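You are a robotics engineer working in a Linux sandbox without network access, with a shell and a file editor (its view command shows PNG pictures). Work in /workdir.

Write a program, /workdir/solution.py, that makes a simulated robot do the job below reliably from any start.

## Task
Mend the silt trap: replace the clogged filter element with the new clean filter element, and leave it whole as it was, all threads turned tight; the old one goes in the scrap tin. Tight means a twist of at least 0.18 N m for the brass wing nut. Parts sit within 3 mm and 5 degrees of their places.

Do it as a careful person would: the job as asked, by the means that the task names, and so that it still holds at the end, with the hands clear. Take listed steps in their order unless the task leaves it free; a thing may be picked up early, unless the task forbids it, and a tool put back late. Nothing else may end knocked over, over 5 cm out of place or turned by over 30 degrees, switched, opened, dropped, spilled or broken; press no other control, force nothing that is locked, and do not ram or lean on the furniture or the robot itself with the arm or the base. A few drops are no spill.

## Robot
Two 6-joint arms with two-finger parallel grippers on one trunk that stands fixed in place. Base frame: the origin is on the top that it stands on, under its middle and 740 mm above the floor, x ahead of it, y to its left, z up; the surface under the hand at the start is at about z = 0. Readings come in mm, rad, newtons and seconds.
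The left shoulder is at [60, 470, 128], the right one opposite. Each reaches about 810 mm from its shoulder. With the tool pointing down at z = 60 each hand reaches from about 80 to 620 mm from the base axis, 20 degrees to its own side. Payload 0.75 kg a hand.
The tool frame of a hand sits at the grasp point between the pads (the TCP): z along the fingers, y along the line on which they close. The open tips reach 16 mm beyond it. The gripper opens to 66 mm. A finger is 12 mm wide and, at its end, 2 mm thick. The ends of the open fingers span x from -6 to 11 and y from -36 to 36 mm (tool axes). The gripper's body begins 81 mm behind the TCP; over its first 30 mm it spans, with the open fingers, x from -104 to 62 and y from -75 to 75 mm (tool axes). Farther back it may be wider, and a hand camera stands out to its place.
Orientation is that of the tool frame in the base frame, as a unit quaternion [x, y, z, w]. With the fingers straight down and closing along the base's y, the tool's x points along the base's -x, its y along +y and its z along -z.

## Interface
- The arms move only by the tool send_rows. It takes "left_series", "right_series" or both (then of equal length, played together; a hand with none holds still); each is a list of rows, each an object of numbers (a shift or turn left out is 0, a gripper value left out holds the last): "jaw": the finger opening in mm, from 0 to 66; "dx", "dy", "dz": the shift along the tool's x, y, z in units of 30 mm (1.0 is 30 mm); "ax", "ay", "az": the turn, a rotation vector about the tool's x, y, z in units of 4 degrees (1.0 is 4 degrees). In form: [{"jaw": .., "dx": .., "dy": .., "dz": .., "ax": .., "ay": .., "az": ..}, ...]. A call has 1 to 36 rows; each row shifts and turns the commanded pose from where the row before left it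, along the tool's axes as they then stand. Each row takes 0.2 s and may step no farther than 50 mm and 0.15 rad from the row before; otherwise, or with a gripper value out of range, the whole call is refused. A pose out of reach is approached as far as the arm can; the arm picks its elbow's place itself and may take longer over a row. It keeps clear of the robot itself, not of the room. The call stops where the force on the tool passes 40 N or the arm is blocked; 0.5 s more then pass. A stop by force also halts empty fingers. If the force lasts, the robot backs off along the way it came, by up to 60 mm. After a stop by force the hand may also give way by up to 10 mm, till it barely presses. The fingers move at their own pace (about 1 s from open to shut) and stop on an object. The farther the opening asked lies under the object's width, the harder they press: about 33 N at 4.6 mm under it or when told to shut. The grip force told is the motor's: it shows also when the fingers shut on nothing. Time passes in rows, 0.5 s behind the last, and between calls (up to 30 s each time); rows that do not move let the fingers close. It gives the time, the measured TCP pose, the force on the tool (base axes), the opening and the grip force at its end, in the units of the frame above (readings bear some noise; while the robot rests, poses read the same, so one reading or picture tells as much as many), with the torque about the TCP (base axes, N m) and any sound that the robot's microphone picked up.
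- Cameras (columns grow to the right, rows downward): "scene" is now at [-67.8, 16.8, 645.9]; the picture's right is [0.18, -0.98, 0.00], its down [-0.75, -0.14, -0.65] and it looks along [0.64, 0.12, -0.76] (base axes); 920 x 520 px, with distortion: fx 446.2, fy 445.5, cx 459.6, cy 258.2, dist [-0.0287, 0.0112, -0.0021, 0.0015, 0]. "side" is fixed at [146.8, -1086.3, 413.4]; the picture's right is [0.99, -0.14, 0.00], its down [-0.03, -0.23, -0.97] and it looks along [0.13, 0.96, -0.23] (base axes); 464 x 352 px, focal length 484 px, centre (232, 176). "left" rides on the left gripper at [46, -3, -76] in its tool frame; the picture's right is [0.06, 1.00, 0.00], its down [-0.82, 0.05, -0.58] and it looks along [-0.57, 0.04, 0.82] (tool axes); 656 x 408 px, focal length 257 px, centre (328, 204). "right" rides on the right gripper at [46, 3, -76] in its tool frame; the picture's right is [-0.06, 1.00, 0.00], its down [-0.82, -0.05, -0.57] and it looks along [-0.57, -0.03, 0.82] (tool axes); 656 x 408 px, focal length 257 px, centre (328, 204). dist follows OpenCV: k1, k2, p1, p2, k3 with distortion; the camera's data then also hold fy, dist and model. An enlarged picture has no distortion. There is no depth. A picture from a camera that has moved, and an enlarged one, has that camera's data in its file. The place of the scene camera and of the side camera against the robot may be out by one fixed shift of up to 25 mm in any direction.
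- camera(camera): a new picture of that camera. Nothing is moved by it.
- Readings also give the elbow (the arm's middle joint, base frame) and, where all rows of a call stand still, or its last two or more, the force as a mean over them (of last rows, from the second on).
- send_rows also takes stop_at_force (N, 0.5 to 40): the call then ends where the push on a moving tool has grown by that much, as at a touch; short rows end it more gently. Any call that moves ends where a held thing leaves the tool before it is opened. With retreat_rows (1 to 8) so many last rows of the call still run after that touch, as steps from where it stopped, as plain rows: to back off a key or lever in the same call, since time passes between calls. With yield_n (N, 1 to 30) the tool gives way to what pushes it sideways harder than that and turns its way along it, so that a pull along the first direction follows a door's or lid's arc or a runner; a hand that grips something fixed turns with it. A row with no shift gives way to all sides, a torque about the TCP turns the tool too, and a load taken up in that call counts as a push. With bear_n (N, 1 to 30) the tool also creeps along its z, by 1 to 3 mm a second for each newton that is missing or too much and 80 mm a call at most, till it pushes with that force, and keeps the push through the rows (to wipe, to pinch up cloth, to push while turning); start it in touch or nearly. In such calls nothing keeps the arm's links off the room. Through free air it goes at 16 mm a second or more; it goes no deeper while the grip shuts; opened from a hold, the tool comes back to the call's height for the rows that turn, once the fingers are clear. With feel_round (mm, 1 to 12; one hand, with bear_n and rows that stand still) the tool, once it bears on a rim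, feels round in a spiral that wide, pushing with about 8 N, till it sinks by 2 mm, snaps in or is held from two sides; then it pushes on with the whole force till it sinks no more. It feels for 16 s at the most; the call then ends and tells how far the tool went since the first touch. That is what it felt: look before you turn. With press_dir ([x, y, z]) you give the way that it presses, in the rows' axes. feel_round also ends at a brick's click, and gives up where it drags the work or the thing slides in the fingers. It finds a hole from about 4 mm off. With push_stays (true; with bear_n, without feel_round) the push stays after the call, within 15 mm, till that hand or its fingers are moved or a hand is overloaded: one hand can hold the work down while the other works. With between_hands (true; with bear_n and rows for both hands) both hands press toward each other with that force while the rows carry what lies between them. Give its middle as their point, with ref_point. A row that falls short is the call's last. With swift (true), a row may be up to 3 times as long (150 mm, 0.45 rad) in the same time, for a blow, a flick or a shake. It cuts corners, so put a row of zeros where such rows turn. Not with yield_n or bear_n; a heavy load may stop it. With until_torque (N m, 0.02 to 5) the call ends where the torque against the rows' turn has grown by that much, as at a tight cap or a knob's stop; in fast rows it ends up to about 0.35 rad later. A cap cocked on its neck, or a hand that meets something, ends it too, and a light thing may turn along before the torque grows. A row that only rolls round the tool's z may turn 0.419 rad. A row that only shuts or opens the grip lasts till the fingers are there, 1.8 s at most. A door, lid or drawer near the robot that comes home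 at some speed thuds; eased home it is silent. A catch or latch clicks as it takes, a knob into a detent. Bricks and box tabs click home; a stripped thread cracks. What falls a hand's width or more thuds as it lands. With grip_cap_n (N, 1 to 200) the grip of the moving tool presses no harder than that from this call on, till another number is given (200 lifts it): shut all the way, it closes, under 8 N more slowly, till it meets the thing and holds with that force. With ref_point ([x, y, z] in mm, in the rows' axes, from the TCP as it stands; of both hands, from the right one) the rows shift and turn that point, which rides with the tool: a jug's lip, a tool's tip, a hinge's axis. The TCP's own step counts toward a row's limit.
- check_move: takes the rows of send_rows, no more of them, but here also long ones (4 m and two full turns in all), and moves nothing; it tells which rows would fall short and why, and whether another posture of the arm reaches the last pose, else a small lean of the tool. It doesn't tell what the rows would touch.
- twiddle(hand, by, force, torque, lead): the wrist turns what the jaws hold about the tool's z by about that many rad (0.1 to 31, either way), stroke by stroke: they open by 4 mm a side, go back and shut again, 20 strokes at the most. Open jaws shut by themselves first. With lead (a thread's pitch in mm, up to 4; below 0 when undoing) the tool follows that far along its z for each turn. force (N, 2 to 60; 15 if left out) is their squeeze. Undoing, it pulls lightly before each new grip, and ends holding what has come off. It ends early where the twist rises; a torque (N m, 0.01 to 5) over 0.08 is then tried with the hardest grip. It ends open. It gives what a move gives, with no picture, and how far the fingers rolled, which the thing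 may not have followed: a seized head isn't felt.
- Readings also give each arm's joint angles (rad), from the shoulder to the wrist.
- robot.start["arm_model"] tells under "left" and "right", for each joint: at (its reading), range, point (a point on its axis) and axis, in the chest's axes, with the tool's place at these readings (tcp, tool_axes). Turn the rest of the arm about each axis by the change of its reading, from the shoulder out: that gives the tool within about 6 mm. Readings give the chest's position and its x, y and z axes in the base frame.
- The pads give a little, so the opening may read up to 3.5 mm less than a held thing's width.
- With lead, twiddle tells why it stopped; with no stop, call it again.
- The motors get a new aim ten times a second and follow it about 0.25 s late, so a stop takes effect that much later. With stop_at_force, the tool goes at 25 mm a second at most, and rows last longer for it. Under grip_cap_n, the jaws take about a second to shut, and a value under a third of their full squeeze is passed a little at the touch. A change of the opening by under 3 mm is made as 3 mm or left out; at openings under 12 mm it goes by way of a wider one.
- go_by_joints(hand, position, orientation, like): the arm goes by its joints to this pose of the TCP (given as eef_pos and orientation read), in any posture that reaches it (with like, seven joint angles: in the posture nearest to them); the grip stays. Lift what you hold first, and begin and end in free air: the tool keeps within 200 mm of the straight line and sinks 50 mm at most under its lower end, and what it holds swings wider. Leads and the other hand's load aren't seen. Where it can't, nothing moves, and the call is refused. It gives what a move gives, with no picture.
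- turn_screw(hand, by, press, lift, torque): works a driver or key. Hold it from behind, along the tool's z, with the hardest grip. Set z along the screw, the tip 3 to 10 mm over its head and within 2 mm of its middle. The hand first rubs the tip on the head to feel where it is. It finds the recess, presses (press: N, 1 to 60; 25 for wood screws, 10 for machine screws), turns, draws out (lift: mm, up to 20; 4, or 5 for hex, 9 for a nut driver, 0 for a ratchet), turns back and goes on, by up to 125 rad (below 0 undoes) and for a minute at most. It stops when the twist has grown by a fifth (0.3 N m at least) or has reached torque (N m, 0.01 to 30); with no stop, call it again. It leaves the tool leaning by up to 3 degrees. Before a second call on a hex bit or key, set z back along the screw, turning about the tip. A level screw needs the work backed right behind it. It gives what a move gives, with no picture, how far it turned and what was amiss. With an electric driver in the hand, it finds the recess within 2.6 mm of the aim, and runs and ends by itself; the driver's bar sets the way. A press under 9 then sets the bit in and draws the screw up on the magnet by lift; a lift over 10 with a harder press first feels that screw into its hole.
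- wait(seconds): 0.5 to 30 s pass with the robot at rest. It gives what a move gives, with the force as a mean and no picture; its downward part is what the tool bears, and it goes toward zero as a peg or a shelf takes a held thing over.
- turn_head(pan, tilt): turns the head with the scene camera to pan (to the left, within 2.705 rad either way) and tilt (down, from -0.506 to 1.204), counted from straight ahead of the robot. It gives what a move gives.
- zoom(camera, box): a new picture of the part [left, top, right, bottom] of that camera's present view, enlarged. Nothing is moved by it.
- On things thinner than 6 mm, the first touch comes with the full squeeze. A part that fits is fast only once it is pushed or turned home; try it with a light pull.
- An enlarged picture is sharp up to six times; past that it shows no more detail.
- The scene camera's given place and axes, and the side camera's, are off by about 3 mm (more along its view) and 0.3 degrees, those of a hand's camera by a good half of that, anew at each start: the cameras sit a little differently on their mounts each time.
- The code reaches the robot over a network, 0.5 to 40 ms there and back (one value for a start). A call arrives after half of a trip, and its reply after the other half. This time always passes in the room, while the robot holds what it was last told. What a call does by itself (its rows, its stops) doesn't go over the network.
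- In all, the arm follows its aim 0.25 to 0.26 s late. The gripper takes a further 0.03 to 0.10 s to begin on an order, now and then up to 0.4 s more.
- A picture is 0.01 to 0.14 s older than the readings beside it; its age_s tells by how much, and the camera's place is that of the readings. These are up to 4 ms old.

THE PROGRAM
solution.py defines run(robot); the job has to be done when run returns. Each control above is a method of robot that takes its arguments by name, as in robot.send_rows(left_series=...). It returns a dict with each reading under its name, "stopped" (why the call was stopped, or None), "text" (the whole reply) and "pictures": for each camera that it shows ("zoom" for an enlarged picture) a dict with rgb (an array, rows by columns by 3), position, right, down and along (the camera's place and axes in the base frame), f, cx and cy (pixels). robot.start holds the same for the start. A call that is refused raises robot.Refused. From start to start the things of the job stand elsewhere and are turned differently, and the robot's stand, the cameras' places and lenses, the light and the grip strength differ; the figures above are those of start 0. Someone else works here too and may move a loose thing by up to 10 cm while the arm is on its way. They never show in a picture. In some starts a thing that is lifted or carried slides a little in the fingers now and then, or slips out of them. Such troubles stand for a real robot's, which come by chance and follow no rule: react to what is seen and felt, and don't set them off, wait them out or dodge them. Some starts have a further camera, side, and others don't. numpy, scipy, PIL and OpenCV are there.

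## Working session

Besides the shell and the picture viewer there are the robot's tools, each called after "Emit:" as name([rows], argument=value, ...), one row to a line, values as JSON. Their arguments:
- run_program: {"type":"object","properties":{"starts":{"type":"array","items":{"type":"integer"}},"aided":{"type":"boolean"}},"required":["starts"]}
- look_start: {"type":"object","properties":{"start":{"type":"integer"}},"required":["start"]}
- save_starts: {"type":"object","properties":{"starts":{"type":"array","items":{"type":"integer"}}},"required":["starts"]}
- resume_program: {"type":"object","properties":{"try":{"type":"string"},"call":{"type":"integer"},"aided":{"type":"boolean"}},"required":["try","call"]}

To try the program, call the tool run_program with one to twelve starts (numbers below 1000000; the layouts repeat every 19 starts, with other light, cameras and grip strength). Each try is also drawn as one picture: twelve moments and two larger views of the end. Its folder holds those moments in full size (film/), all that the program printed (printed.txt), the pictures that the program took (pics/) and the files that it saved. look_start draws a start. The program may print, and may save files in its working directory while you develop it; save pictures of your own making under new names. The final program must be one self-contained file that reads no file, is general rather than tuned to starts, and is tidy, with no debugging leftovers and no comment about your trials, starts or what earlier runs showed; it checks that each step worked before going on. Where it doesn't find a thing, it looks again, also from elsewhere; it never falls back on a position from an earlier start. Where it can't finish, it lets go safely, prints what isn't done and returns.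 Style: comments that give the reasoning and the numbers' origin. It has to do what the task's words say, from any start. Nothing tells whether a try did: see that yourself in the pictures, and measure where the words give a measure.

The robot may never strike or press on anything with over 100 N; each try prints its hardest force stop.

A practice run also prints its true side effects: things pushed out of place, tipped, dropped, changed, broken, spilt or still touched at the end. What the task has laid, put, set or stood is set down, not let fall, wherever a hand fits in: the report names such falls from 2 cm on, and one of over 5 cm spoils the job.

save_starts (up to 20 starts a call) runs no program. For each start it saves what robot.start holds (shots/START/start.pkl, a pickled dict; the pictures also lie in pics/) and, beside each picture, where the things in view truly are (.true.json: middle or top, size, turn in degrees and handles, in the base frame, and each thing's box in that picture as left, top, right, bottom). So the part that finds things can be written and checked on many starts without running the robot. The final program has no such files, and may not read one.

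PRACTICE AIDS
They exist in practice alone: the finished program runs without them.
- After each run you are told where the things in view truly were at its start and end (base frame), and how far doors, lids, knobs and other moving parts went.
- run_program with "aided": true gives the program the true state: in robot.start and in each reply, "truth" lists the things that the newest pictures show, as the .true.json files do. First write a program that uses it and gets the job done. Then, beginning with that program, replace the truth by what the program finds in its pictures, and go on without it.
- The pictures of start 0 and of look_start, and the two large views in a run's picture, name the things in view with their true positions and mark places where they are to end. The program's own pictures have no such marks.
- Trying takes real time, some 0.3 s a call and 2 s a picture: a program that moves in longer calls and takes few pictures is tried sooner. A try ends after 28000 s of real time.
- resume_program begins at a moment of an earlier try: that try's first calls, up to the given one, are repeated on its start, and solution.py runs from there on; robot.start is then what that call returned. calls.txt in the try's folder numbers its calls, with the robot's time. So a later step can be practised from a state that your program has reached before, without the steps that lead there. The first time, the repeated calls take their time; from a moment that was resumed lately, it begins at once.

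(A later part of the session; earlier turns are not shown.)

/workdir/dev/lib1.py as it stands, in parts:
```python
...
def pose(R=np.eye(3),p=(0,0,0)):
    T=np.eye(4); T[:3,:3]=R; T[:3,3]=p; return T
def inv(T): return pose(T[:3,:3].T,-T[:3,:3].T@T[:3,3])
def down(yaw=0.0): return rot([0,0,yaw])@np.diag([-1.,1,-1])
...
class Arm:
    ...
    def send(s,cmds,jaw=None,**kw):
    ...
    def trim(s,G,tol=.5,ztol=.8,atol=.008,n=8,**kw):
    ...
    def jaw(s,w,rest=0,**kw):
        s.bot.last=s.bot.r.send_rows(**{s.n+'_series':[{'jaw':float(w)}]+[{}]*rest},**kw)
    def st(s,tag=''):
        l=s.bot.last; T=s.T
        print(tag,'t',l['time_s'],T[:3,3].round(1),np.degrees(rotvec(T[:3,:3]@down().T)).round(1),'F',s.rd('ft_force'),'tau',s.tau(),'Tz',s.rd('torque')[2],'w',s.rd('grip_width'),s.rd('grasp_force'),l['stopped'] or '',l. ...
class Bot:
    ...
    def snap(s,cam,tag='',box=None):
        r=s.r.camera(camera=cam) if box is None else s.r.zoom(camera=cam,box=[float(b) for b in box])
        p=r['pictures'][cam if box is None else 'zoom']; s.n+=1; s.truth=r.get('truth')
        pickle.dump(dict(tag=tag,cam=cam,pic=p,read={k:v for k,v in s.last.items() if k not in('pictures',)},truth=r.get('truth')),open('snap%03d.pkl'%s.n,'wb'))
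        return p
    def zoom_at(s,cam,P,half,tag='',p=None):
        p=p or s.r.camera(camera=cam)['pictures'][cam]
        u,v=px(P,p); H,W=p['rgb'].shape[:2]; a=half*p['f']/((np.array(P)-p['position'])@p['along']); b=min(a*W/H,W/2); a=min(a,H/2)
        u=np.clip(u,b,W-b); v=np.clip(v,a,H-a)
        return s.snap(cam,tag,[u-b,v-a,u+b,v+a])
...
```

Emit:
resume_program(try="runs/007_start0", call=37, aided=true)

```text
start 0: the program ran to its end; ended at 148 s after 83 calls; force stops 0; side effects: none; picture: runs/008_start0/film.png
truly, at the start (base frame, mm): clean filter element middle [197.0, 343.0, 38.0], turned -175.0 degrees; silt trap bowl middle [285.0, 30.0, 90.0], turned -90.0 degrees; brass wing nut middle [285.0, 30.0, 141.0], turned -90.0 degrees; scrap tin top [320.0, -160.0, 13.0], turned -90.0 degrees; silt trap head middle [285.0, 30.0, 80.0], turned -90.0 degrees; scrap tin middle [320.0, -160.0, 24.0], turned -90.0 degrees; silt trap board middle [340.0, 50.0, 5.0], turned -90.0 degrees; silt trap leaflet middle [680.0, 80.0, 133.0], turned -85.0 degrees
truly, at the end (base frame, mm): clean filter element middle [197.0, 343.0, 38.0], turned -175.0 degrees; silt trap bowl middle [285.0, 30.0, 90.0], turned -90.0 degrees; brass wing nut middle [285.0, 30.0, 145.0], turned -100.0 degrees; scrap tin top [320.0, -160.0, 13.0], turned -90.0 degrees; silt trap head middle [285.0, 30.0, 80.0], turned -90.0 degrees; silt trap board middle [340.0, 50.0, 5.0], turned -90.0 degrees; scrap tin middle [320.0, -160.0, 24.0], turned -90.0 degrees; silt trap leaflet middle [680.0, 80.0, 133.0], turned -85.0 degrees
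3.6 [283.2  27.8 158.4] [-0.7  0.2  3.5] F [-4.8, 8.6, -3.5] tau [-0.26  0.75  0.11 -0.07  0.02  0.02] Tz -0.02 w 55.6 0.1  
([285.0, 30.0, 143.0], -94.0, 0) 
5
back t 111.3 [284.2  28.1 158. ] [  -0.1   -0.4 -175.5] F [-3.3, 4.9, -2.6] tau [-0.35 -0.07 -0.95 -0.09 -0.13 -0.01] Tz 0.01 w 55.6 0.0  
shut t 112.6 [284.5  28.1 158.1] [  -0.1   -0.5 -176.1] F [-4.7, 10.7, 0.0] tau [-0.16  1.9  -0.24  0.01  0.25  0.05] Tz -0.05 w 42.7 22.9  
turned t 114.8 [284.   28.3 158.7] [-0.2 -0.   3.4] F [-3.3, 7.3, 0.4] tau [ 0.15  2.08  0.12 -0.1   0.04  0.03] Tz -0.03 w 42.7 22.1  
open t 115.7 [284.1  28.2 158.7] [-0.2 -0.   3.8] F [-2.1, 5.3, -2.1] tau [ 0.15  0.36 -0.76 -0.05 -0.09  0.04] Tz -0.04 w 55.6 0.1  
([285.0, 30.0, 143.0], 84.0, 0) 
3
back t 121.3 [285.5  27.7 158.2] [   0.1   -0.8 -175.5] F [4.1, -8.1, 4.3] tau [ 0.   -0.28  1.02 -0.02 -0.32 -0.02] Tz 0.02 w 55.6 0.2  
shut t 122.4 [285.7  28.3 157. ] [   0.    -0.6 -176.1] F [0.6, -1.6, 0.3] tau [ 0.14  0.26  0.89 -0.05  0.04 -0.01] Tz 0.01 w 42.7 22.8  
turned t 124.5 [282.7  28.2 157.3] [-0.2  0.4  3. ] F [-9.3, 15.1, -2.2] tau [-0.75  3.08 -0.66 -0.14  0.12  0.03] Tz -0.03 w 42.7 22.8  
open t 125.4 [284.   28.8 157.6] [-0.   0.1  3.5] F [-4.6, 8.7, -3.6] tau [-0.05  0.22 -1.76 -0.05 -0.03  0.05] Tz -0.05 w 55.6 0.0  
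([285.0, 30.0, 144.0], -97.0, 0) 
3
back t 130.9 [285.   27.6 158.9] [  -0.3   -0.9 -175.4] F [4.7, -8.1, 4.9] tau [ 0.24 -0.09  1.16 -0.09 -0.36 -0.  ] Tz 0.0 w 55.6 0.0  
shut t 132.0 [285.3  28.1 158.8] [  -0.3   -0.6 -176. ] F [4.7, -9.3, 8.7] tau [ 0.26  0.82  0.68 -0.08 -0.44 -0.04] Tz 0.04 w 42.4 23.0  
turned t 134.3 [283.2  28.2 159.1] [-0.4  0.6  3.3] F [-1.4, 1.3, 0.1] tau [-0.36  0.37 -0.07 -0.23 -0.1   0.04] Tz -0.04 w 42.4 22.3  
open t 135.2 [283.5  28.3 159.1] [-0.3  0.5  3.4] F [-0.8, -1.1, 0.4] tau [-0.34  0.15  0.11 -0.01 -0.23  0.07] Tz -0.07 w 55.6 0.0  
([285.0, 30.0, 144.0], 82.0, 0) 
3
back t 140.7 [284.5  28.1 158.2] [  -0.5   -0.6 -175.4] F [3.6, -7.1, 2.9] tau [-0.03 -0.61  0.71 -0.04 -0.21  0.02] Tz -0.02 w 55.6 0.1  
shut t 141.8 [284.6  28.4 158.1] [  -0.5   -0.6 -176.3] F [5.6, -11.1, 6.1] tau [-0.16 -0.12  1.01 -0.01 -0.32  0.01] Tz -0.01 w 42.4 22.2  
turned t 143.9 [283.8  28.1 158.5] [-0.4  0.2  2.7] F [-0.3, -0.6, 0.3] tau [-0.33 -0.06 -0.03 -0.08 -0.12  0.06] Tz -0.06 w 42.4 22.7  
open t 144.8 [283.9  28.1 158.6] [-0.4  0.2  3.4] F [-1.8, 3.7, -2.5] tau [-0.17 -0.04 -0.34 -0.04 -0.01  0.04] Tz -0.04 w 55.6 0.1  
([285.0, 30.0, 145.0], -100.0, 0) 
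3
```

```bash
cd /workdir && ls && ls dev runs pics | head -100 && cat dev/lib1.py
```

```text
dev
mont.py
pics
runs
shots
solution.py
start0
dev:
a3.py
e1.py
e2.py
e3.py
e4.py
e5.py
e6.py
kin.py
lib0.py
lib1.py
pnp1.py

pics:
a.png
m0.png
m1.png
m2.png

runs:
002_start0
003_start0
004_start0
005_start0
005_start1
005_start15
005_start2
005_start4
005_start8
006_start0
007_start0
008_start0
import numpy as np, cv2, json, pickle
from scipy.spatial.transform import Rotation as Rot
from scipy.optimize import least_squares
np.set_printoptions(suppress=True,precision=2,linewidth=200)
def rot(v): return Rot.from_rotvec(v).as_matrix()
def rotvec(R): return Rot.from_matrix(R).as_rotvec()
def pose(R=np.eye(3),p=(0,0,0)):
    T=np.eye(4); T[:3,:3]=R; T[:3,3]=p; return T
def inv(T): return pose(T[:3,:3].T,-T[:3,:3].T@T[:3,3])
def down(yaw=0.0): return rot([0,0,yaw])@np.diag([-1.,1,-1])
def apply(T,P): return np.asarray(P,float)@T[:3,:3].T+T[:3,3]
JO=[0,1,3,4,5,6]
KP=np.array([170.,110,200,85,85,40])
class Arm:
    def __init__(s,bot,name):
        s.bot=bot; s.n=name; m=bot.start['arm_model'][name]; chest=np.array([0,0,128.])
        s.at=np.array(m['at'])[JO]; s.rng=np.array(m['range'])[JO]
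        s.pt=np.array(m['point'],float)[JO]+chest; ax=np.array(m['axis'],float)[JO]; s.ax=ax/np.linalg.norm(ax,axis=1)[:,None]
        s.T0=pose(Rot.from_matrix(np.array(m['tool_axes']).T).as_matrix(),np.array(m['tcp'])+chest)
        s.bias=np.zeros(6); s.anchor()
    def fk(s,q,full=False):
        T=np.eye(4); A=np.zeros((6,3)); O=np.zeros((6,3))
        for j in range(6):
            A[j]=T[:3,:3]@s.ax[j]; O[j]=apply(T,s.pt[j])
            R=cv2.Rodrigues(s.ax[j]*(q[j]-s.at[j]))[0]; T=T@pose(R,s.pt[j]-R@s.pt[j])
        T=T@s.T0
        if not full: return T
        return T,np.c_[np.cross(A,T[:3,3]-O),A].T,O
    def ik(s,G,q):
        q=np.array(q,float); W=np.array([1,1,1,200,200,200.])
        for i in range(40):
            T,J,_=s.fk(q,True); e=np.r_[G[:3,3]-T[:3,3],rotvec(G[:3,:3]@T[:3,:3].T)]*W
            if np.abs(e).max()<0.01: return q
            J=J*W[:,None]; dq=np.linalg.solve(J.T@J+25*np.eye(6),J.T@e)
            q+=dq*min(1,.3/np.abs(dq).max()); q[2]=max(q[2],.3)
        raise ValueError('out of reach')
    def rd(s,k): return s.bot.last[s.n+'_'+k]
    @property
    def q(s):
        q=np.array(s.rd('joint angles'))[JO]; T,J,_=s.fk(q,True); J=J[:3]/0.15
        return q+np.linalg.solve(J.T@J+np.eye(6)/0.0006**2,J.T@(np.array(s.rd('eef_pos'))-T[:3,3])/0.15)
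    @property
    def T(s): return s.fk(s.q)
    def band(s,q):
        T,J,O=s.fk(q,True); out=np.cross(J[3:,1],[0,0,1.])
        r=(.75*O[4]+.25*T[:3,3]-O[1])@out; re=(.75*O[4]+.25*T[:3,3]-O[2])@out/297
        return np.array([0,5.5-.058*r,-7*re,0,0,0])/1000+s.bias, np.array([2.3,1.8+.037*r,2+5*abs(re),3,4.3,1.5])/1000
    def tau(s):
        T,J,O=s.fk(s.q,True); F=np.array(s.bot.last.get(s.n+'_mean force',s.rd('ft_force'))); M=np.array(s.rd('torque'))
        t=J[3:].T@M
        t[:3]+=np.cross(J[3:,:3].T,O[4]-O[:3])@F/1000
        return -t
    def anchor(s):
        s.bias[:]=0; s.qc=s.q+s.band(s.q)[0]+s.tau()/KP
    def send(s,cmds,jaw=None,**kw):
        rows=[]; qs=[]; q0=s.qc; A=s.fk(q0)
        for q in cmds:
            D=inv(A)@s.fk(q); rv=rotvec(D[:3,:3])
            roll=np.abs(q-q0)[:5].max()<1e-9
            n=int(max(np.linalg.norm(D[:3,3])/45,np.linalg.norm(rv)/(.41 if roll else .14)))+1
            for i in range(n):
                qi=q0+(q-q0)*(i+1)/n; B=s.fk(qi); D=inv(A)@B; A=B
                v=np.r_[D[:3,3]/30,np.degrees(rotvec(D[:3,:3]))/4]
                if roll: v[:5]=0
                row={k:float(x) for k,x in zip(('dx','dy','dz','ax','ay','az'),v) if abs(x)>1e-7}
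                if jaw is not None: row['jaw']=float(jaw)
                rows.append(row); qs.append(qi)
            q0=q
        for i in range(0,len(rows),36):
            r=s.bot.r.send_rows(**{s.n+'_series':rows[i:i+36]},**kw); s.bot.last=r
            if r['stopped']:
                print('STOP',r['stopped']); s.anchor(); return False
        s.qc=qs[-1].copy(); return True
    def follow(s,path,hold=1,centre=True,learn=True,**kw):
        at=s.q; start=at.copy(); side=np.zeros(6); cmds=[]; run=np.zeros(6)
        for q in path:
            e=q-at; mv=np.abs(e)>0.0007
            new=np.where(mv,np.sign(e),side); run=np.where(new==side,run,0)+np.where(mv,np.abs(e),0)
            mid,half=s.band(q)
            if not cmds and np.abs(e).max()>.01: cmds.append(at+mid+new*half)
            side=new; at=np.where(mv,q,at); cmds.append(at+mid+side*half)
        cmds+=[cmds[-1]]*hold
        if centre: cmds.append(at+mid)
        ok=s.send(cmds,**kw)
        if ok and learn:
            e=np.clip(at-s.q,-.008,.008); s.bias+=np.where(side!=0,.3*e,0)
        return ok
    def line(s,G,step=20.,q1=None):
        q0=s.q; A=s.fk(q0); q1=s.ik(G,q0) if q1 is None else q1
        n=int(max(np.linalg.norm(G[:3,3]-A[:3,3])/step,np.abs(q1-q0).max()/.1))+1; path=[]
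        for i in range(1,n+1):
            q=q0+(q1-q0)*i/n; T=s.fk(q); T[:3,3]=A[:3,3]+(G[:3,3]-A[:3,3])*i/n; path.append(s.ik(T,q))
        return path
    def err(s,G):
        T=s.T; return G[:3,3]-T[:3,3], rotvec(G[:3,:3]@T[:3,:3].T)
    def trim(s,G,tol=.5,ztol=.8,atol=.008,n=8,**kw):
        for i in range(n):
            e,a=s.err(G)
            if np.hypot(*e[:2])<tol and abs(e[2])<ztol and np.abs(a).max()<atol: return i
            q=s.q; T,J,_=s.fk(q,True); W=np.array([1/tol,1/tol,1/ztol,1/atol,1/atol,1/atol]); J=J*W[:,None]; r=np.r_[e,a]*W
            best=None
            for use in ([3,4,5],[2,3,4,5],[0,3,4,5],[0,2,3,4,5],[1,2,3,4,5],[0,1,2,3,4,5]):
                dq=np.zeros(6); dq[use]=np.linalg.lstsq(J[:,use],r,rcond=None)[0]
                c=np.sum((r-J@dq)**2)+np.sum((J[:,use]*.0015)**2)*.5
                if best is None or c<best[0]: best=(c,dq)
            s.follow([q+best[1]],**kw)
        return n
    def go(s,G,step=20.,**kw):
        s.follow(s.line(G,step)); return s.trim(G,**kw)
    def jaw(s,w,rest=0,**kw):
        s.bot.last=s.bot.r.send_rows(**{s.n+'_series':[{'jaw':float(w)}]+[{}]*rest},**kw)
    def st(s,tag=''):
        l=s.bot.last; T=s.T
        print(tag,'t',l['time_s'],T[:3,3].round(1),np.degrees(rotvec(T[:3,:3]@down().T)).round(1),'F',s.rd('ft_force'),'tau',s.tau(),'Tz',s.rd('torque')[2],'w',s.rd('grip_width'),s.rd('grasp_force'),l['stopped'] or '',l.get('sound','') )
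class Bot:
    def __init__(s,r):
        s.r=r; s.start=s.last=r.start
        if 'arm_model' not in s.start: s.start=dict(s.start,arm_model=MODEL)
        s.L=Arm(s,'left'); s.Rr=Arm(s,'right'); s.n=0
    def snap(s,cam,tag='',box=None):
        r=s.r.camera(camera=cam) if box is None else s.r.zoom(camera=cam,box=[float(b) for b in box])
        p=r['pictures'][cam if box is None else 'zoom']; s.n+=1; s.truth=r.get('truth')
        pickle.dump(dict(tag=tag,cam=cam,pic=p,read={k:v for k,v in s.last.items() if k not in('pictures',)},truth=r.get('truth')),open('snap%03d.pkl'%s.n,'wb'))
        return p
    def zoom_at(s,cam,P,half,tag='',p=None):
        p=p or s.r.camera(camera=cam)['pictures'][cam]
        u,v=px(P,p); H,W=p['rgb'].shape[:2]; a=half*p['f']/((np.array(P)-p['position'])@p['along']); b=min(a*W/H,W/2); a=min(a,H/2)
        u=np.clip(u,b,W-b); v=np.clip(v,a,H-a)
        return s.snap(cam,tag,[u-b,v-a,u+b,v+a])
def px(P,p):
    d=np.array(P)-p['position']; z=d@p['along']
    return np.stack([p['cx']+p['f']*(d@p['right'])/z, p['cy']+p['f']*(d@p['down'])/z],-1)
def bolts_pnp(p,C):
    P=np.array([[a*42,b*72,17.5] for a in(-1,1) for b in(-1,1)],float)+[C[0],C[1],0]
    g=cv2.GaussianBlur(p['rgb'][...,2].astype(np.float32),(0,0),1); uv=[]
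    for u,v in px(P,p):
        u,v=int(u),int(v)
        for r in (32,20,20):
            y0=max(0,v-r);x0=max(0,u-r)
            w=g[y0:v+r+1,x0:u+r+1]
            if r==32:
                d=(cv2.GaussianBlur(g,(0,0),5)-cv2.GaussianBlur(g,(0,0),12))[y0:v+r+1,x0:u+r+1]
                k=np.unravel_index(d.argmax(),d.shape); u,v=k[1]+x0,k[0]+y0; continue
            lo=np.median(w); hi=np.percentile(w,95)
            m=np.clip((w-(lo+.25*(hi-lo)))/(.3*(hi-lo)),0,1)
            n,l,st,c=cv2.connectedComponentsWithStats((m>0).astype(np.uint8))
            k=1+np.argmin(np.hypot(c[1:,0]+x0-u,c[1:,1]+y0-v)-np.sqrt(st[1:,4])); m=m*(l==k)
            yy,xx=np.mgrid[:w.shape[0],:w.shape[1]]
            uu=(m*xx).sum()/m.sum()+x0; vv=(m*yy).sum()/m.sum()+y0; u,v=int(uu),int(vv)
        uv.append((uu+.5,vv+.5))
    def cam(x):
        R=rot(x[3:]); return dict(p,position=p['position']+x[:3],right=R@p['right'],down=R@p['down'],along=R@p['along'])
    r=least_squares(lambda x:(px(P,cam(x))-uv).ravel(),np.zeros(6))
    R=rot(r.x[3:]); E=pose(R,p['position']+r.x[:3]-R@p['position'])
    return E,np.abs(r.fun).max()
MODEL={'left': {'at': [0.86987, 0.11345, 0.0, 1.26955, 0.00105, 1.76924, 0.86813], 'range': [[-3.05433, 3.05433], [-1.81514, 1.22173], [0.0, 0.0], [0.03491, 3.10669], [-3.05433, 3.05433], [-1.8326, 2.19911], [-3.05433, 3.05433]], 'point': [[60.0, 470.0, -48.0], [60.0, 470.0, 0.0], [60.0, 470.0, 0.0], [120.1, 398.8, 291.4], [246.8, 248.7, 328.7], [310.2, 173.6, 347.4], [309.4, 174.4, 242.6]], 'axis': [[0.0, 0.0, -1.0], [0.7642, 0.645, 0.0], [0.0, 0.0, 0.0], [0.7642, 0.645, 0.0], [-0.6336, 0.7508, -0.1867], [0.7643, 0.6448, -0.0011], [0.0077, -0.0074, 0.9999]], 'slides': [False, False, False, False, False, False, False], 'tcp': [308.7, 175.1, 147.6], 'tool_axes': [[-1.0, 0.001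, 0.0069], [0.0011, 1.0, 0.0074], [-0.0069, 0.0074, -0.9999]]}, 'right': {'at': [1.07495, 0.51365, 0.0, 0.66846, 0.0014, 1.97379, 1.07408], 'range': [[-3.05433, 3.05433], [-1.81514, 1.22173], [0.0, 0.0], [0.03491, 3.10669], [-3.05433, 3.05433], [-1.8326, 2.19911], [-3.05433, 3.05433]], 'point': [[60.0, -470.0, -48.0], [60.0, -470.0, 0.0], [60.0, -470.0, 0.0], [154.8, -294.7, 232.1], [242.9, -132.0, 307.9], [286.9, -50.6, 345.8], [286.1, -51.8, 241.1]], 'axis': [[0.0, 0.0, 1.0], [-0.8795, 0.4758, 0.0], [0.0, 0.0, 0.0], [-0.8795, 0.4758, 0.0], [0.4403, 0.8139, 0.3791], [-0.8798, 0.4753, 0.0013], [-0.0079, -0.012, -0.9999]], 'slides': [False, False, False, False, False, False, False], 'tcp': [285.4, -53.0, 146.1], 'tool_axes': [[-1.0, -0.0005, 0.0071], [-0.0006, 0.9999, -0.012], [-0.0071, -0.012, -0.9999]]}}
```

```bash
cd /workdir && cat dev/e6.py && cat runs/008_start0/printed.txt | head -80 && cat mont.py
```

```text
E=np.array([[0.9978256734712841, 0.06572384454126197, -0.004929667361445059, -0.16363910655297786], [-0.06576665885337811, 0.9977935896823642, -0.009093897516772378, 21.95391905847673], [0.004321104585849737, 0.009398332165773026, 0.9999464982726127, -5.960202917526203], [0.0, 0.0, 0.0, 1.0]])
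def tr(b,name):
    for t in b.last.get('truth') or []:
        if name in t['name']: return t['centre'],t['yaw'],t['tilt']
def roll(A,a,n=1,**kw):
    cm=[]
    for i in range(n):
        q=A.qc.copy(); q[5]+=a*(i+1)/n; cm.append(q)
    return A.send(cm,**kw)
def run(robot):
    b=Bot(robot); L=b.L; R=b.Rr; C=np.array([285,30,0.])
    z=151
    print(L.go(inv(E)@pose(down(),C+[0,0,z]),step=5)); L.st('down')
    for k in range(8):
        roll(L,-np.pi); L.st('back')
        L.jaw(0,grip_cap_n=25); L.st('shut')
        if k==0:
            for i in range(6): roll(L,.05); L.st('   r'); print('      q6',L.q[5],L.qc[5])
            roll(L,np.pi-.3)
        else: roll(L,np.pi)
        L.st('turned')
        L.jaw(56); L.st('open'); print(tr(b,'nut'), b.last['text'][-300:] if k==0 else '')
        if k%4==3: b.snap('left','z',[228,90,428,215])
        z+=.5
        print(L.trim(inv(E)@pose(down(),C+[0,0,z]),ztol=1.2))
8
down t 55.0 [284.2  29.2 156.1] [-0.1  0.   3.7] F [-2.8, 5.4, -1.8] tau [-0.04  0.52 -0.56 -0.04  0.03  0.02] Tz -0.02 w 65.9 0.1  
back t 57.1 [284.3  28.8 156.2] [  -0.1   -0.4 -175.4] F [1.2, -3.1, 2.1] tau [-0.16 -0.09  0.28 -0.03 -0.38 -0.01] Tz 0.01 w 65.9 0.0  
shut t 58.6 [284.5  28.7 156.1] [   0.1   -0.4 -176.1] F [3.6, -6.2, 4.6] tau [ 0.13 -0.15  0.58 -0.03 -0.5  -0.  ] Tz 0.0 w 42.7 22.7  
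   r t 59.4 [284.5  28.7 156.1] [   0.1   -0.4 -174.1] F [3.9, -4.9, 4.5] tau [ 0.53  0.46  1.04 -0.07 -0.36  0.09] Tz -0.09 w 42.7 22.7  
      q6 -1.9389999763382593 -1.9298468774756938
   r t 60.1 [284.5  28.7 156.1] [   0.1   -0.4 -170.9] F [-2.9, 6.8, 0.5] tau [ 0.16  2.19  0.35 -0.11  0.26  0.09] Tz -0.09 w 42.7 23.0  
      q6 -1.8829999768675767 -1.8798468774756938
   r t 60.8 [284.5  28.7 156.1] [   0.1   -0.4 -168.2] F [-2.1, 4.3, -0.6] tau [-0.06  0.95 -0.07 -0.07  0.15  0.1 ] Tz -0.1 w 42.7 22.4  
      q6 -1.8359999773791633 -1.8298468774756937
   r t 61.5 [284.5  28.7 156.1] [   0.1   -0.4 -165.2] F [-2.8, 5.8, 1.0] tau [-0.02  2.24  0.52 -0.09  0.28  0.09] Tz -0.09 w 42.7 22.6  
      q6 -1.7839999780141214 -1.7798468774756937
   r t 62.2 [284.5  28.7 156.1] [   0.    -0.4 -162.2] F [-3.9, 9.6, -1.4] tau [ 0.37  2.07 -0.09  0.11  0.41  0.06] Tz -0.06 w 42.7 22.8  
      q6 -1.730999978732683 -1.7298468774756937
   r t 62.9 [284.6  28.8 156.1] [   0.2   -0.3 -159.1] F [-2.6, 6.1, 0.6] tau [ 0.15  2.09  0.41 -0.08  0.29  0.07] Tz -0.07 w 42.7 23.2  
      q6 -1.6769999928273036 -1.6798468774756936
turned t 64.8 [283.5  28.6 156.3] [-0.3  0.2  2.9] F [-2.8, 4.1, 0.0] tau [-0.39  0.96 -0.21 -0.06 -0.17  0.08] Tz -0.08 w 42.7 23.2  
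open t 65.7 [283.5  28.6 156.4] [-0.3  0.2  3.6] F [-2.2, 5.1, -1.2] tau [-0.14  0.23 -0.72 -0.07 -0.09  0.02] Tz -0.02 w 55.6 0.1  
([285.0, 30.0, 141.0], 89.0, 0) .0
right_joint angles: [0.745, -0.077, 0.0, 2.107, 1.213, 0.716, -1.648]
right_elbow: [86.9, -444.9, 432.0]
left joints allow a turn about the tool's z of: [4.189, -1.745]
chest position: [0.1, -0.0, 127.9]
chest axes: [[1.0, 0.0, 0.0], [0.0, 1.0, 0.0], [0.0, 0.0, 1.0]]
head pan, tilt: [0.18, 0.862]
7
back t 75.8 [284.6  28.8 155.6] [   0.2   -0.3 -175.7] F [-0.2, 1.2, 0.0] tau [ 0.21  0.01 -0.26 -0.08 -0.25 -0.03] Tz 0.03 w 55.6 0.2  
shut t 76.9 [284.5  28.6 155.6] [   0.3   -0.4 -176.1] F [-1.9, 3.0, 0.2] tau [ 0.28  0.45 -0.33 -0.08 -0.09 -0.03] Tz 0.03 w 42.7 22.4  
turned t 79.0 [283.4  28.6 155.7] [-0.3 -0.2  2.7] F [-4.8, 8.2, -1.2] tau [-0.32  1.15 -0.86  0.15 -0.42  0.03] Tz -0.03 w 42.7 21.9  
open t 79.9 [283.5  28.4 155.8] [-0.3 -0.2  3.6] F [-2.1, 5.3, -1.8] tau [ 0.13  0.12 -1.01 -0.01 -0.11  0.01] Tz -0.01 w 55.6 0.0  
([285.0, 30.0, 142.0], -92.0, 0) 
2
back t 84.2 [285.2  28.2 156.1] [   0.1   -1.  -175.4] F [-1.3, 4.4, -3.4] tau [ 0.42 -0.32 -0.73 -0.04  0.33  0.  ] Tz 0.0 w 55.6 0.1  
shut t 85.3 [285.1  28.5 156.1] [   0.1   -0.9 -176.1] F [0.6, -2.6, 1.5] tau [ 0.11 -0.36 -0.19 -0.05 -0.13  0.02] Tz -0.02 w 42.7 22.6  
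turned t 87.5 [282.8  28.4 156.5] [-0.5  0.3  2.9] F [-3.5, 4.5, 0.4] tau [-0.57  1.33 -0.08 -0.11 -0.15  0.04] Tz -0.04 w 42.7 22.5  
open t 88.4 [283.1  28.5 156.6] [-0.4  0.2  3.3] F [-4.7, 7.0, -2.9] tau [-0.11  0.27 -1.03 -0.01 -0.05  0.04] Tz -0.04 w 55.6 0.0  
([285.0, 30.0, 142.0], 87.0, 0) 
8
back t 99.4 [285.9  27.1 158.5] [   0.4   -1.5 -175.7] F [2.8, -4.4, 3.0] tau [ 0.26  0.23  0.88 -0.06 -0.05 -0.02] Tz 0.02 w 55.6 0.2  
shut t 100.5 [286.4  28.4 158. ] [   0.4   -1.  -176.2] F [-1.0, 4.3, 0.6] tau [ 0.36  0.84  0.88  0.16  0.19 -0.07] Tz 0.07 w 42.7 22.2  
turned t 102.6 [282.1  28.5 158.3] [-0.5  0.3  2.9] F [0.6, -2.7, 5.4] tau [-0.32  1.58  1.17 -0.11 -0.47 -0.02] Tz 0.02 w 42.7 21.8  
open t 103.6 [283.2  27.8 158.4] [-0.7  0.2  3.5] F [-4.8, 8.6, -3.5] tau [-0.26  0.75  0.11 -0.07  0.02  0.02] Tz -0.02 w 55.6 0.1  
([285.0, 30.0, 143.0], -94.0, 0) 
5
back t 111.3 [284.2  28.1 158. ] [  -0.1   -0.4 -175.5] F [-3.3, 4.9, -2.6] tau [-0.35 -0.07 -0.95 -0.09 -0.13 -0.01] Tz 0.01 w 55.6 0.0  
shut t 112.6 [284.5  28.1 158.1] [  -0.1   -0.5 -176.1] F [-4.7, 10.7, 0.0] tau [-0.16  1.9  -0.24  0.01  0.25  0.05] Tz -0.05 w 42.7 22.9  
turned t 114.8 [284.   28.3 158.7] [-0.2 -0.   3.4] F [-3.3, 7.3, 0.4] tau [ 0.15  2.08  0.12 -0.1   0.04  0.03] Tz -0.03 w 42.7 22.1  
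open t 115.7 [284.1  28.2 158.7] [-0.2 -0.   3.8] F [-2.1, 5.3, -2.1] tau [ 0.15  0.36 -0.76 -0.05 -0.09  0.04] Tz -0.04 w 55.6 0.1  
([285.0, 30.0, 143.0], 84.0, 0) 
3
back t 121.3 [285.5  27.7 158.2] [   0.1   -0.8 -175.5] F [4.1, -8.1, 4.3] tau [ 0.   -0.28  1.02 -0.02 -0.32 -0.02] Tz 0.02 w 55.6 0.2  
shut t 122.4 [285.7  28.3 157. ] [   0.    -0.6 -176.1] F [0.6, -1.6, 0.3] tau [ 0.14  0.26  0.89 -0.05  0.04 -0.01] Tz 0.01 w 42.7 22.8  
turned t 124.5 [282.7  28.2 157.3] [-0.2  0.4  3. ] F [-9.3, 15.1, -2.2] tau [-0.75  3.08 -0.66 -0.14  0.12  0.03] Tz -0.03 w 42.7 22.8  
open t 125.4 [284.   28.8 157.6] [-0.   0.1  3.5] F [-4.6, 8.7, -3.6] tau [-0.05  0.22 -1.76 -0.05 -0.03  0.05] Tz -0.05 w 55.6 0.0  
([285.0, 30.0, 144.0], -97.0, 0) 
3
back t 130.9 [285.   27.6 158.9] [  -0.3   -0.9 -175.4] F [4.7, -8.1, 4.9] tau [ 0.24 -0.09  1.16 -0.09 -0.36 -0.  ] Tz 0.0 w 55.6 0.0  
shut t 132.0 [285.3  28.1 158.8] [  -0.3   -0.6 -176. ] F [4.7, -9.3, 8.7] tau [ 0.26  0.82  0.68 -0.08 -0.44 -0.04] Tz 0.04 w 42.4 23.0  
turned t 134.3 [283.2  28.2 159.1] [-0.4  0.6  3.3] F [-1.4, 1.3, 0.1] tau [-0.36  0.37 -0.07 -0.23 -0.1   0.04] Tz -0.04 w 42.4 22.3  
open t 135.2 [283.5  28.3 159.1] [-0.3  0.5  3.4] F [-0.8, -1.1, 0.4] tau [-0.34  0.15  0.11 -0.01 -0.23  0.07] Tz -0.07 w 55.6 0.0  
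([285.0, 30.0, 144.0], 82.0, 0) 
3
back t 140.7 [284.5  28.1 158.2] [  -0.5   -0.6 -175.4] F [3.6, -7.1, 2.9] tau [-0.03 -0.61  0.71 -0.04 -0.21  0.02] Tz -0.02 w 55.6 0.1  
shut t 141.8 [284.6  28.4 158.1] [  -0.5   -0.6 -176.3] F [5.6, -11.1, 6.1] tau [-0.16 -0.12  1.01 -0.01 -0.32  0.01] Tz -0.01 w 42.4 22.2  
turned t 143.9 [283.8  28.1 158.5] [-0.4  0.2  2.7] F [-0.3, -0.6, 0.3] tau [-0.33 -0.06 -0.03 -0.08 -0.12  0.06] Tz -0.06 w 42.4 22.7  
open t 144.8 [283.9  28.1 158.6] [-0.4  0.2  3.4] F [-1.8, 3.7, -2.5] tau [-0.17 -0.04 -0.34 -0.04 -0.01  0.04] Tz -0.04 w 55.6 0.1  
([285.0, 30.0, 145.0], -100.0, 0) 
3
import sys
from PIL import Image, ImageDraw
def mont(files,out,cols=2,scale=1.0,crop=None,label=True):
    ims=[Image.open(f).convert('RGB') for f in files]
    if crop: ims=[i.crop(crop) for i in ims]
    ims=[i.resize((int(i.width*scale),int(i.height*scale)),Image.LANCZOS) for i in ims]
    w=max(i.width for i in ims);h=max(i.height for i in ims)
    W=Image.new('RGB',(w*cols,h*((len(ims)+cols-1)//cols)))
    d=ImageDraw.Draw(W)
    for k,i in enumerate(ims):
        W.paste(i,((k%cols)*w,(k//cols)*h))
        if label: d.text(((k%cols)*w+3,(k//cols)*h+3),'/'.join(str(files[k]).split('/')[-3::2]),fill=(255,255,0))
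    W.save(out)
if __name__=='__main__':
    mont(sys.argv[4:],sys.argv[1],int(sys.argv[2]),float(sys.argv[3]))
```

View /workdir/start0/pics/000_scene.png

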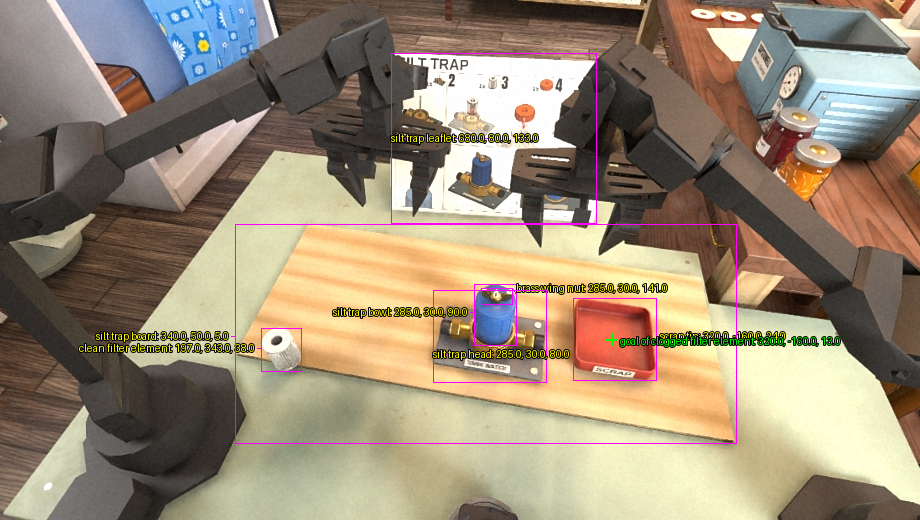

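```bash
cd /workdir && ls runs/008_start0 runs/008_start0/pics runs/007_start0/pics; cat dev/e5.py; cat shots/0/pics/000_scene.true.json 2>/dev/null | head -120 | tr -d '\n ' ; ls shots/0 shots/0/pics
```

```text
runs/007_start0/pics:
000_left.json
000_left.png
000_right.json
000_right.png
000_scene.json
000_scene.png
000_side.json
000_side.png
016_zoom.json
016_zoom.png
028_zoom.json
028_zoom.png
030_zoom.json
030_zoom.png
033_right.json
033_right.png
034_right.json
034_right.png
035_zoom.json
035_zoom.png
043_left.json
043_left.png
044_zoom.json
044_zoom.png
045_right.json
045_right.png
046_zoom.json
046_zoom.png
047_scene.json
047_scene.png
048_zoom.json
048_zoom.png

runs/008_start0:
calls.txt
film
film.png
pics
printed.txt
snap001.pkl
snap002.pkl
solution.py

runs/008_start0/pics:
045_zoom.json
045_zoom.png
104_zoom.json
104_zoom.png
141_zoom.json
141_zoom.png
def run(robot):
    b=Bot(robot); L=b.L; R=b.Rr; C=np.array([285,30,0.])
    # helper looks at the nut from the right side
    Rh=rot([1.0,0,0])@down(np.pi/2)
    R.go(pose(down(),[260,-200,260]),tol=3,ztol=3)
    R.go(pose(Rh,[285,-95,190]),tol=3,ztol=3); R.st('helper')
    print(L.go(pose(down(),C+[0,0,205]))); L.st('hover')
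    E=np.eye(4)
    for i in range(3):
        p=b.snap('left','cal',[164,0,492,204]); E,res=bolts_pnp(p,C)
        print('E',apply(E,L.T[:3,3])-L.T[:3,3],np.degrees(rotvec(E[:3,:3])),res)
        print(L.go(inv(E)@pose(down(),C+[0,0,200]))); L.st('hover')
    print('E=',E.tolist())
    b.snap('right','side')
    b.zoom_at('right',C+[0,0,135],30)
    for z in (180,165,155):
        print(L.go(inv(E)@pose(down(),C+[0,0,z]),step=5)); L.st('down'); print(L.bias*1000)
    b.snap('left'); b.snap('left','z',[228,90,428,215]); b.zoom_at('right',C+[0,0,145],35); b.zoom_at('scene',C+[0,0,145],45)
{"time_s":0.0,"things":[{"name":"cleanfilterelement","centre":[197.0,343.0,38.0],"size":[43.0,43.0,58.0],"yaw":-175.0,"tilt":0,"foot_top_z":[9.0,67.0],"box":[261,328,301,371]},{"name":"silttrapbowl","centre":[285.0,30.0,90.0],"size":[58.0,58.0,82.0],"yaw":-90.0,"tilt":0,"foot_top_z":[49.0,131.0],"box":[474,284,516,345]},{"name":"brasswingnut","centre":[285.0,30.0,141.0],"size":[44.0,17.0,20.0],"yaw":-90.0,"tilt":0,"foot_top_z":[131.0,151.0],"box":[481,288,512,304]},{"name":"scraptin","top":[320.0,-160.0,13.0],"size":[114.0,114.0],"yaw":-90.0},{"name":"silttraphead","centre":[285.0,30.0,80.0],"size":[170.0,110.0,142.0],"yaw":-90.0,"tilt":0,"foot_top_z":[9.0,151.0],"box":[433,290,546,382]},{"name":"scraptin","centre":[320.0,-160.0,24.0],"size":[120.0,120.0,30.0],"yaw":-90.0,"tilt":0,"foot_top_z":[9.0,39.0],"box":[573,298,656,380]},{"name":"silttrapboard","centre":[340.0,50.0,5.0],"size":[760.0,300.0,9.0],"yaw":-90.0,"tilt":0,"foot_top_z":[0.0,9.0],"box":[235,224,736,443]},{"name":"silttrapleaflet","centre":[680.0,80.0,133.0],"size":[420.0,193.0,265.0],"yaw":-85.0,"tilt":0,"foot_top_z":[0.0,265.0],"box":[391,53,596,223]}]}shots/0:
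pics
start.pkl

shots/0/pics:
000_left.json
000_left.png
000_left.true.json
000_right.json
000_right.png
000_right.true.json
000_scene.json
000_scene.png
000_scene.true.json
000_side.json
000_side.png
000_side.true.json
```

```bash
cd /workdir && head -5 runs/008_start0/calls.txt | cut -c1-200; tail -5 runs/008_start0/calls.txt | cut -c1-200; wc -l runs/008_start0/calls.txt
```

```text
1 3.0 s send_rows
2 9.5 s send_rows
3 10.8 s send_rows
4 13.8 s send_rows
5 15.1 s send_rows
116 144.8 s send_rows
117 144.8 s zoom
118 146.0 s send_rows
119 147.1 s send_rows
120 148.2 s send_rows
120 runs/008_start0/calls.txt
```

View /workdir/runs/008_start0/pics/141_zoom.png

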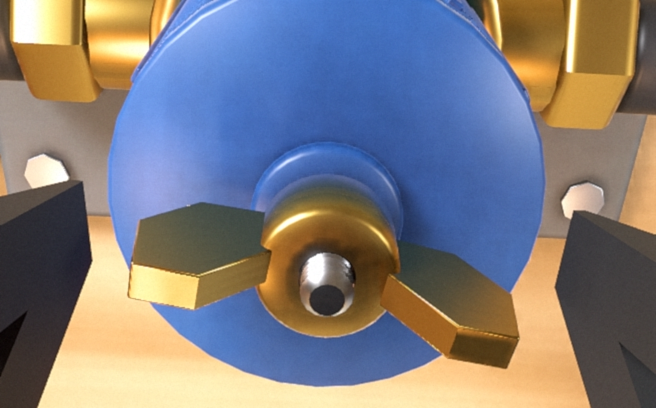

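```bash
cd /workdir && cat > dev/e7.py <<'EOF'
E=np.array([[0.9978256734712841, 0.06572384454126197, -0.004929667361445059, -0.16363910655297786], [-0.06576665885337811, 0.9977935896823642, -0.009093897516772378, 21.95391905847673], [0.004321104585849737, 0.009398332165773026, 0.9999464982726127, -5.960202917526203], [0.0, 0.0, 0.0, 1.0]])
def tr(b,name):
    for t in b.last.get('truth') or []:
        if name in t['name']: return t['centre'],t['yaw'],t['tilt']
def roll(A,a,n=1,**kw):
    cm=[]
    for i in range(n):
        q=A.qc.copy(); q[5]+=a*(i+1)/n; cm.append(q)
    return A.send(cm,**kw)
def run(robot):
    b=Bot(robot); L=b.L; R=b.Rr; C=np.array([285,30,0.])
    z=155
    b.snap('left','z',[228,90,428,215]); print(b.truth)
    yaw=np.radians(-10)
    for k in range(22):
        print(L.trim(inv(E)@pose(down(yaw),C+[0,0,z]),ztol=1.2,tol=.7,n=3))
        roll(L,-np.pi)
        L.jaw(0,grip_cap_n=25); L.st('shut')
        roll(L,np.pi+.03)
        L.st('turned')
        L.jaw(56); t=tr(b,'nut'); print(k+9,t, {k:v for k,v in b.last.items() if 'sound' in k})
        if k%2==1: b.snap('left','z',[228,90,428,215]); b.zoom_at('right',C+[0,0,145],35)
        if t:
            z=t[0][2]+10; yaw=np.radians((t[1]+180)%180-90)
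EOF
cat dev/lib1.py dev/e7.py > solution.py
```

```text
(no output)
```

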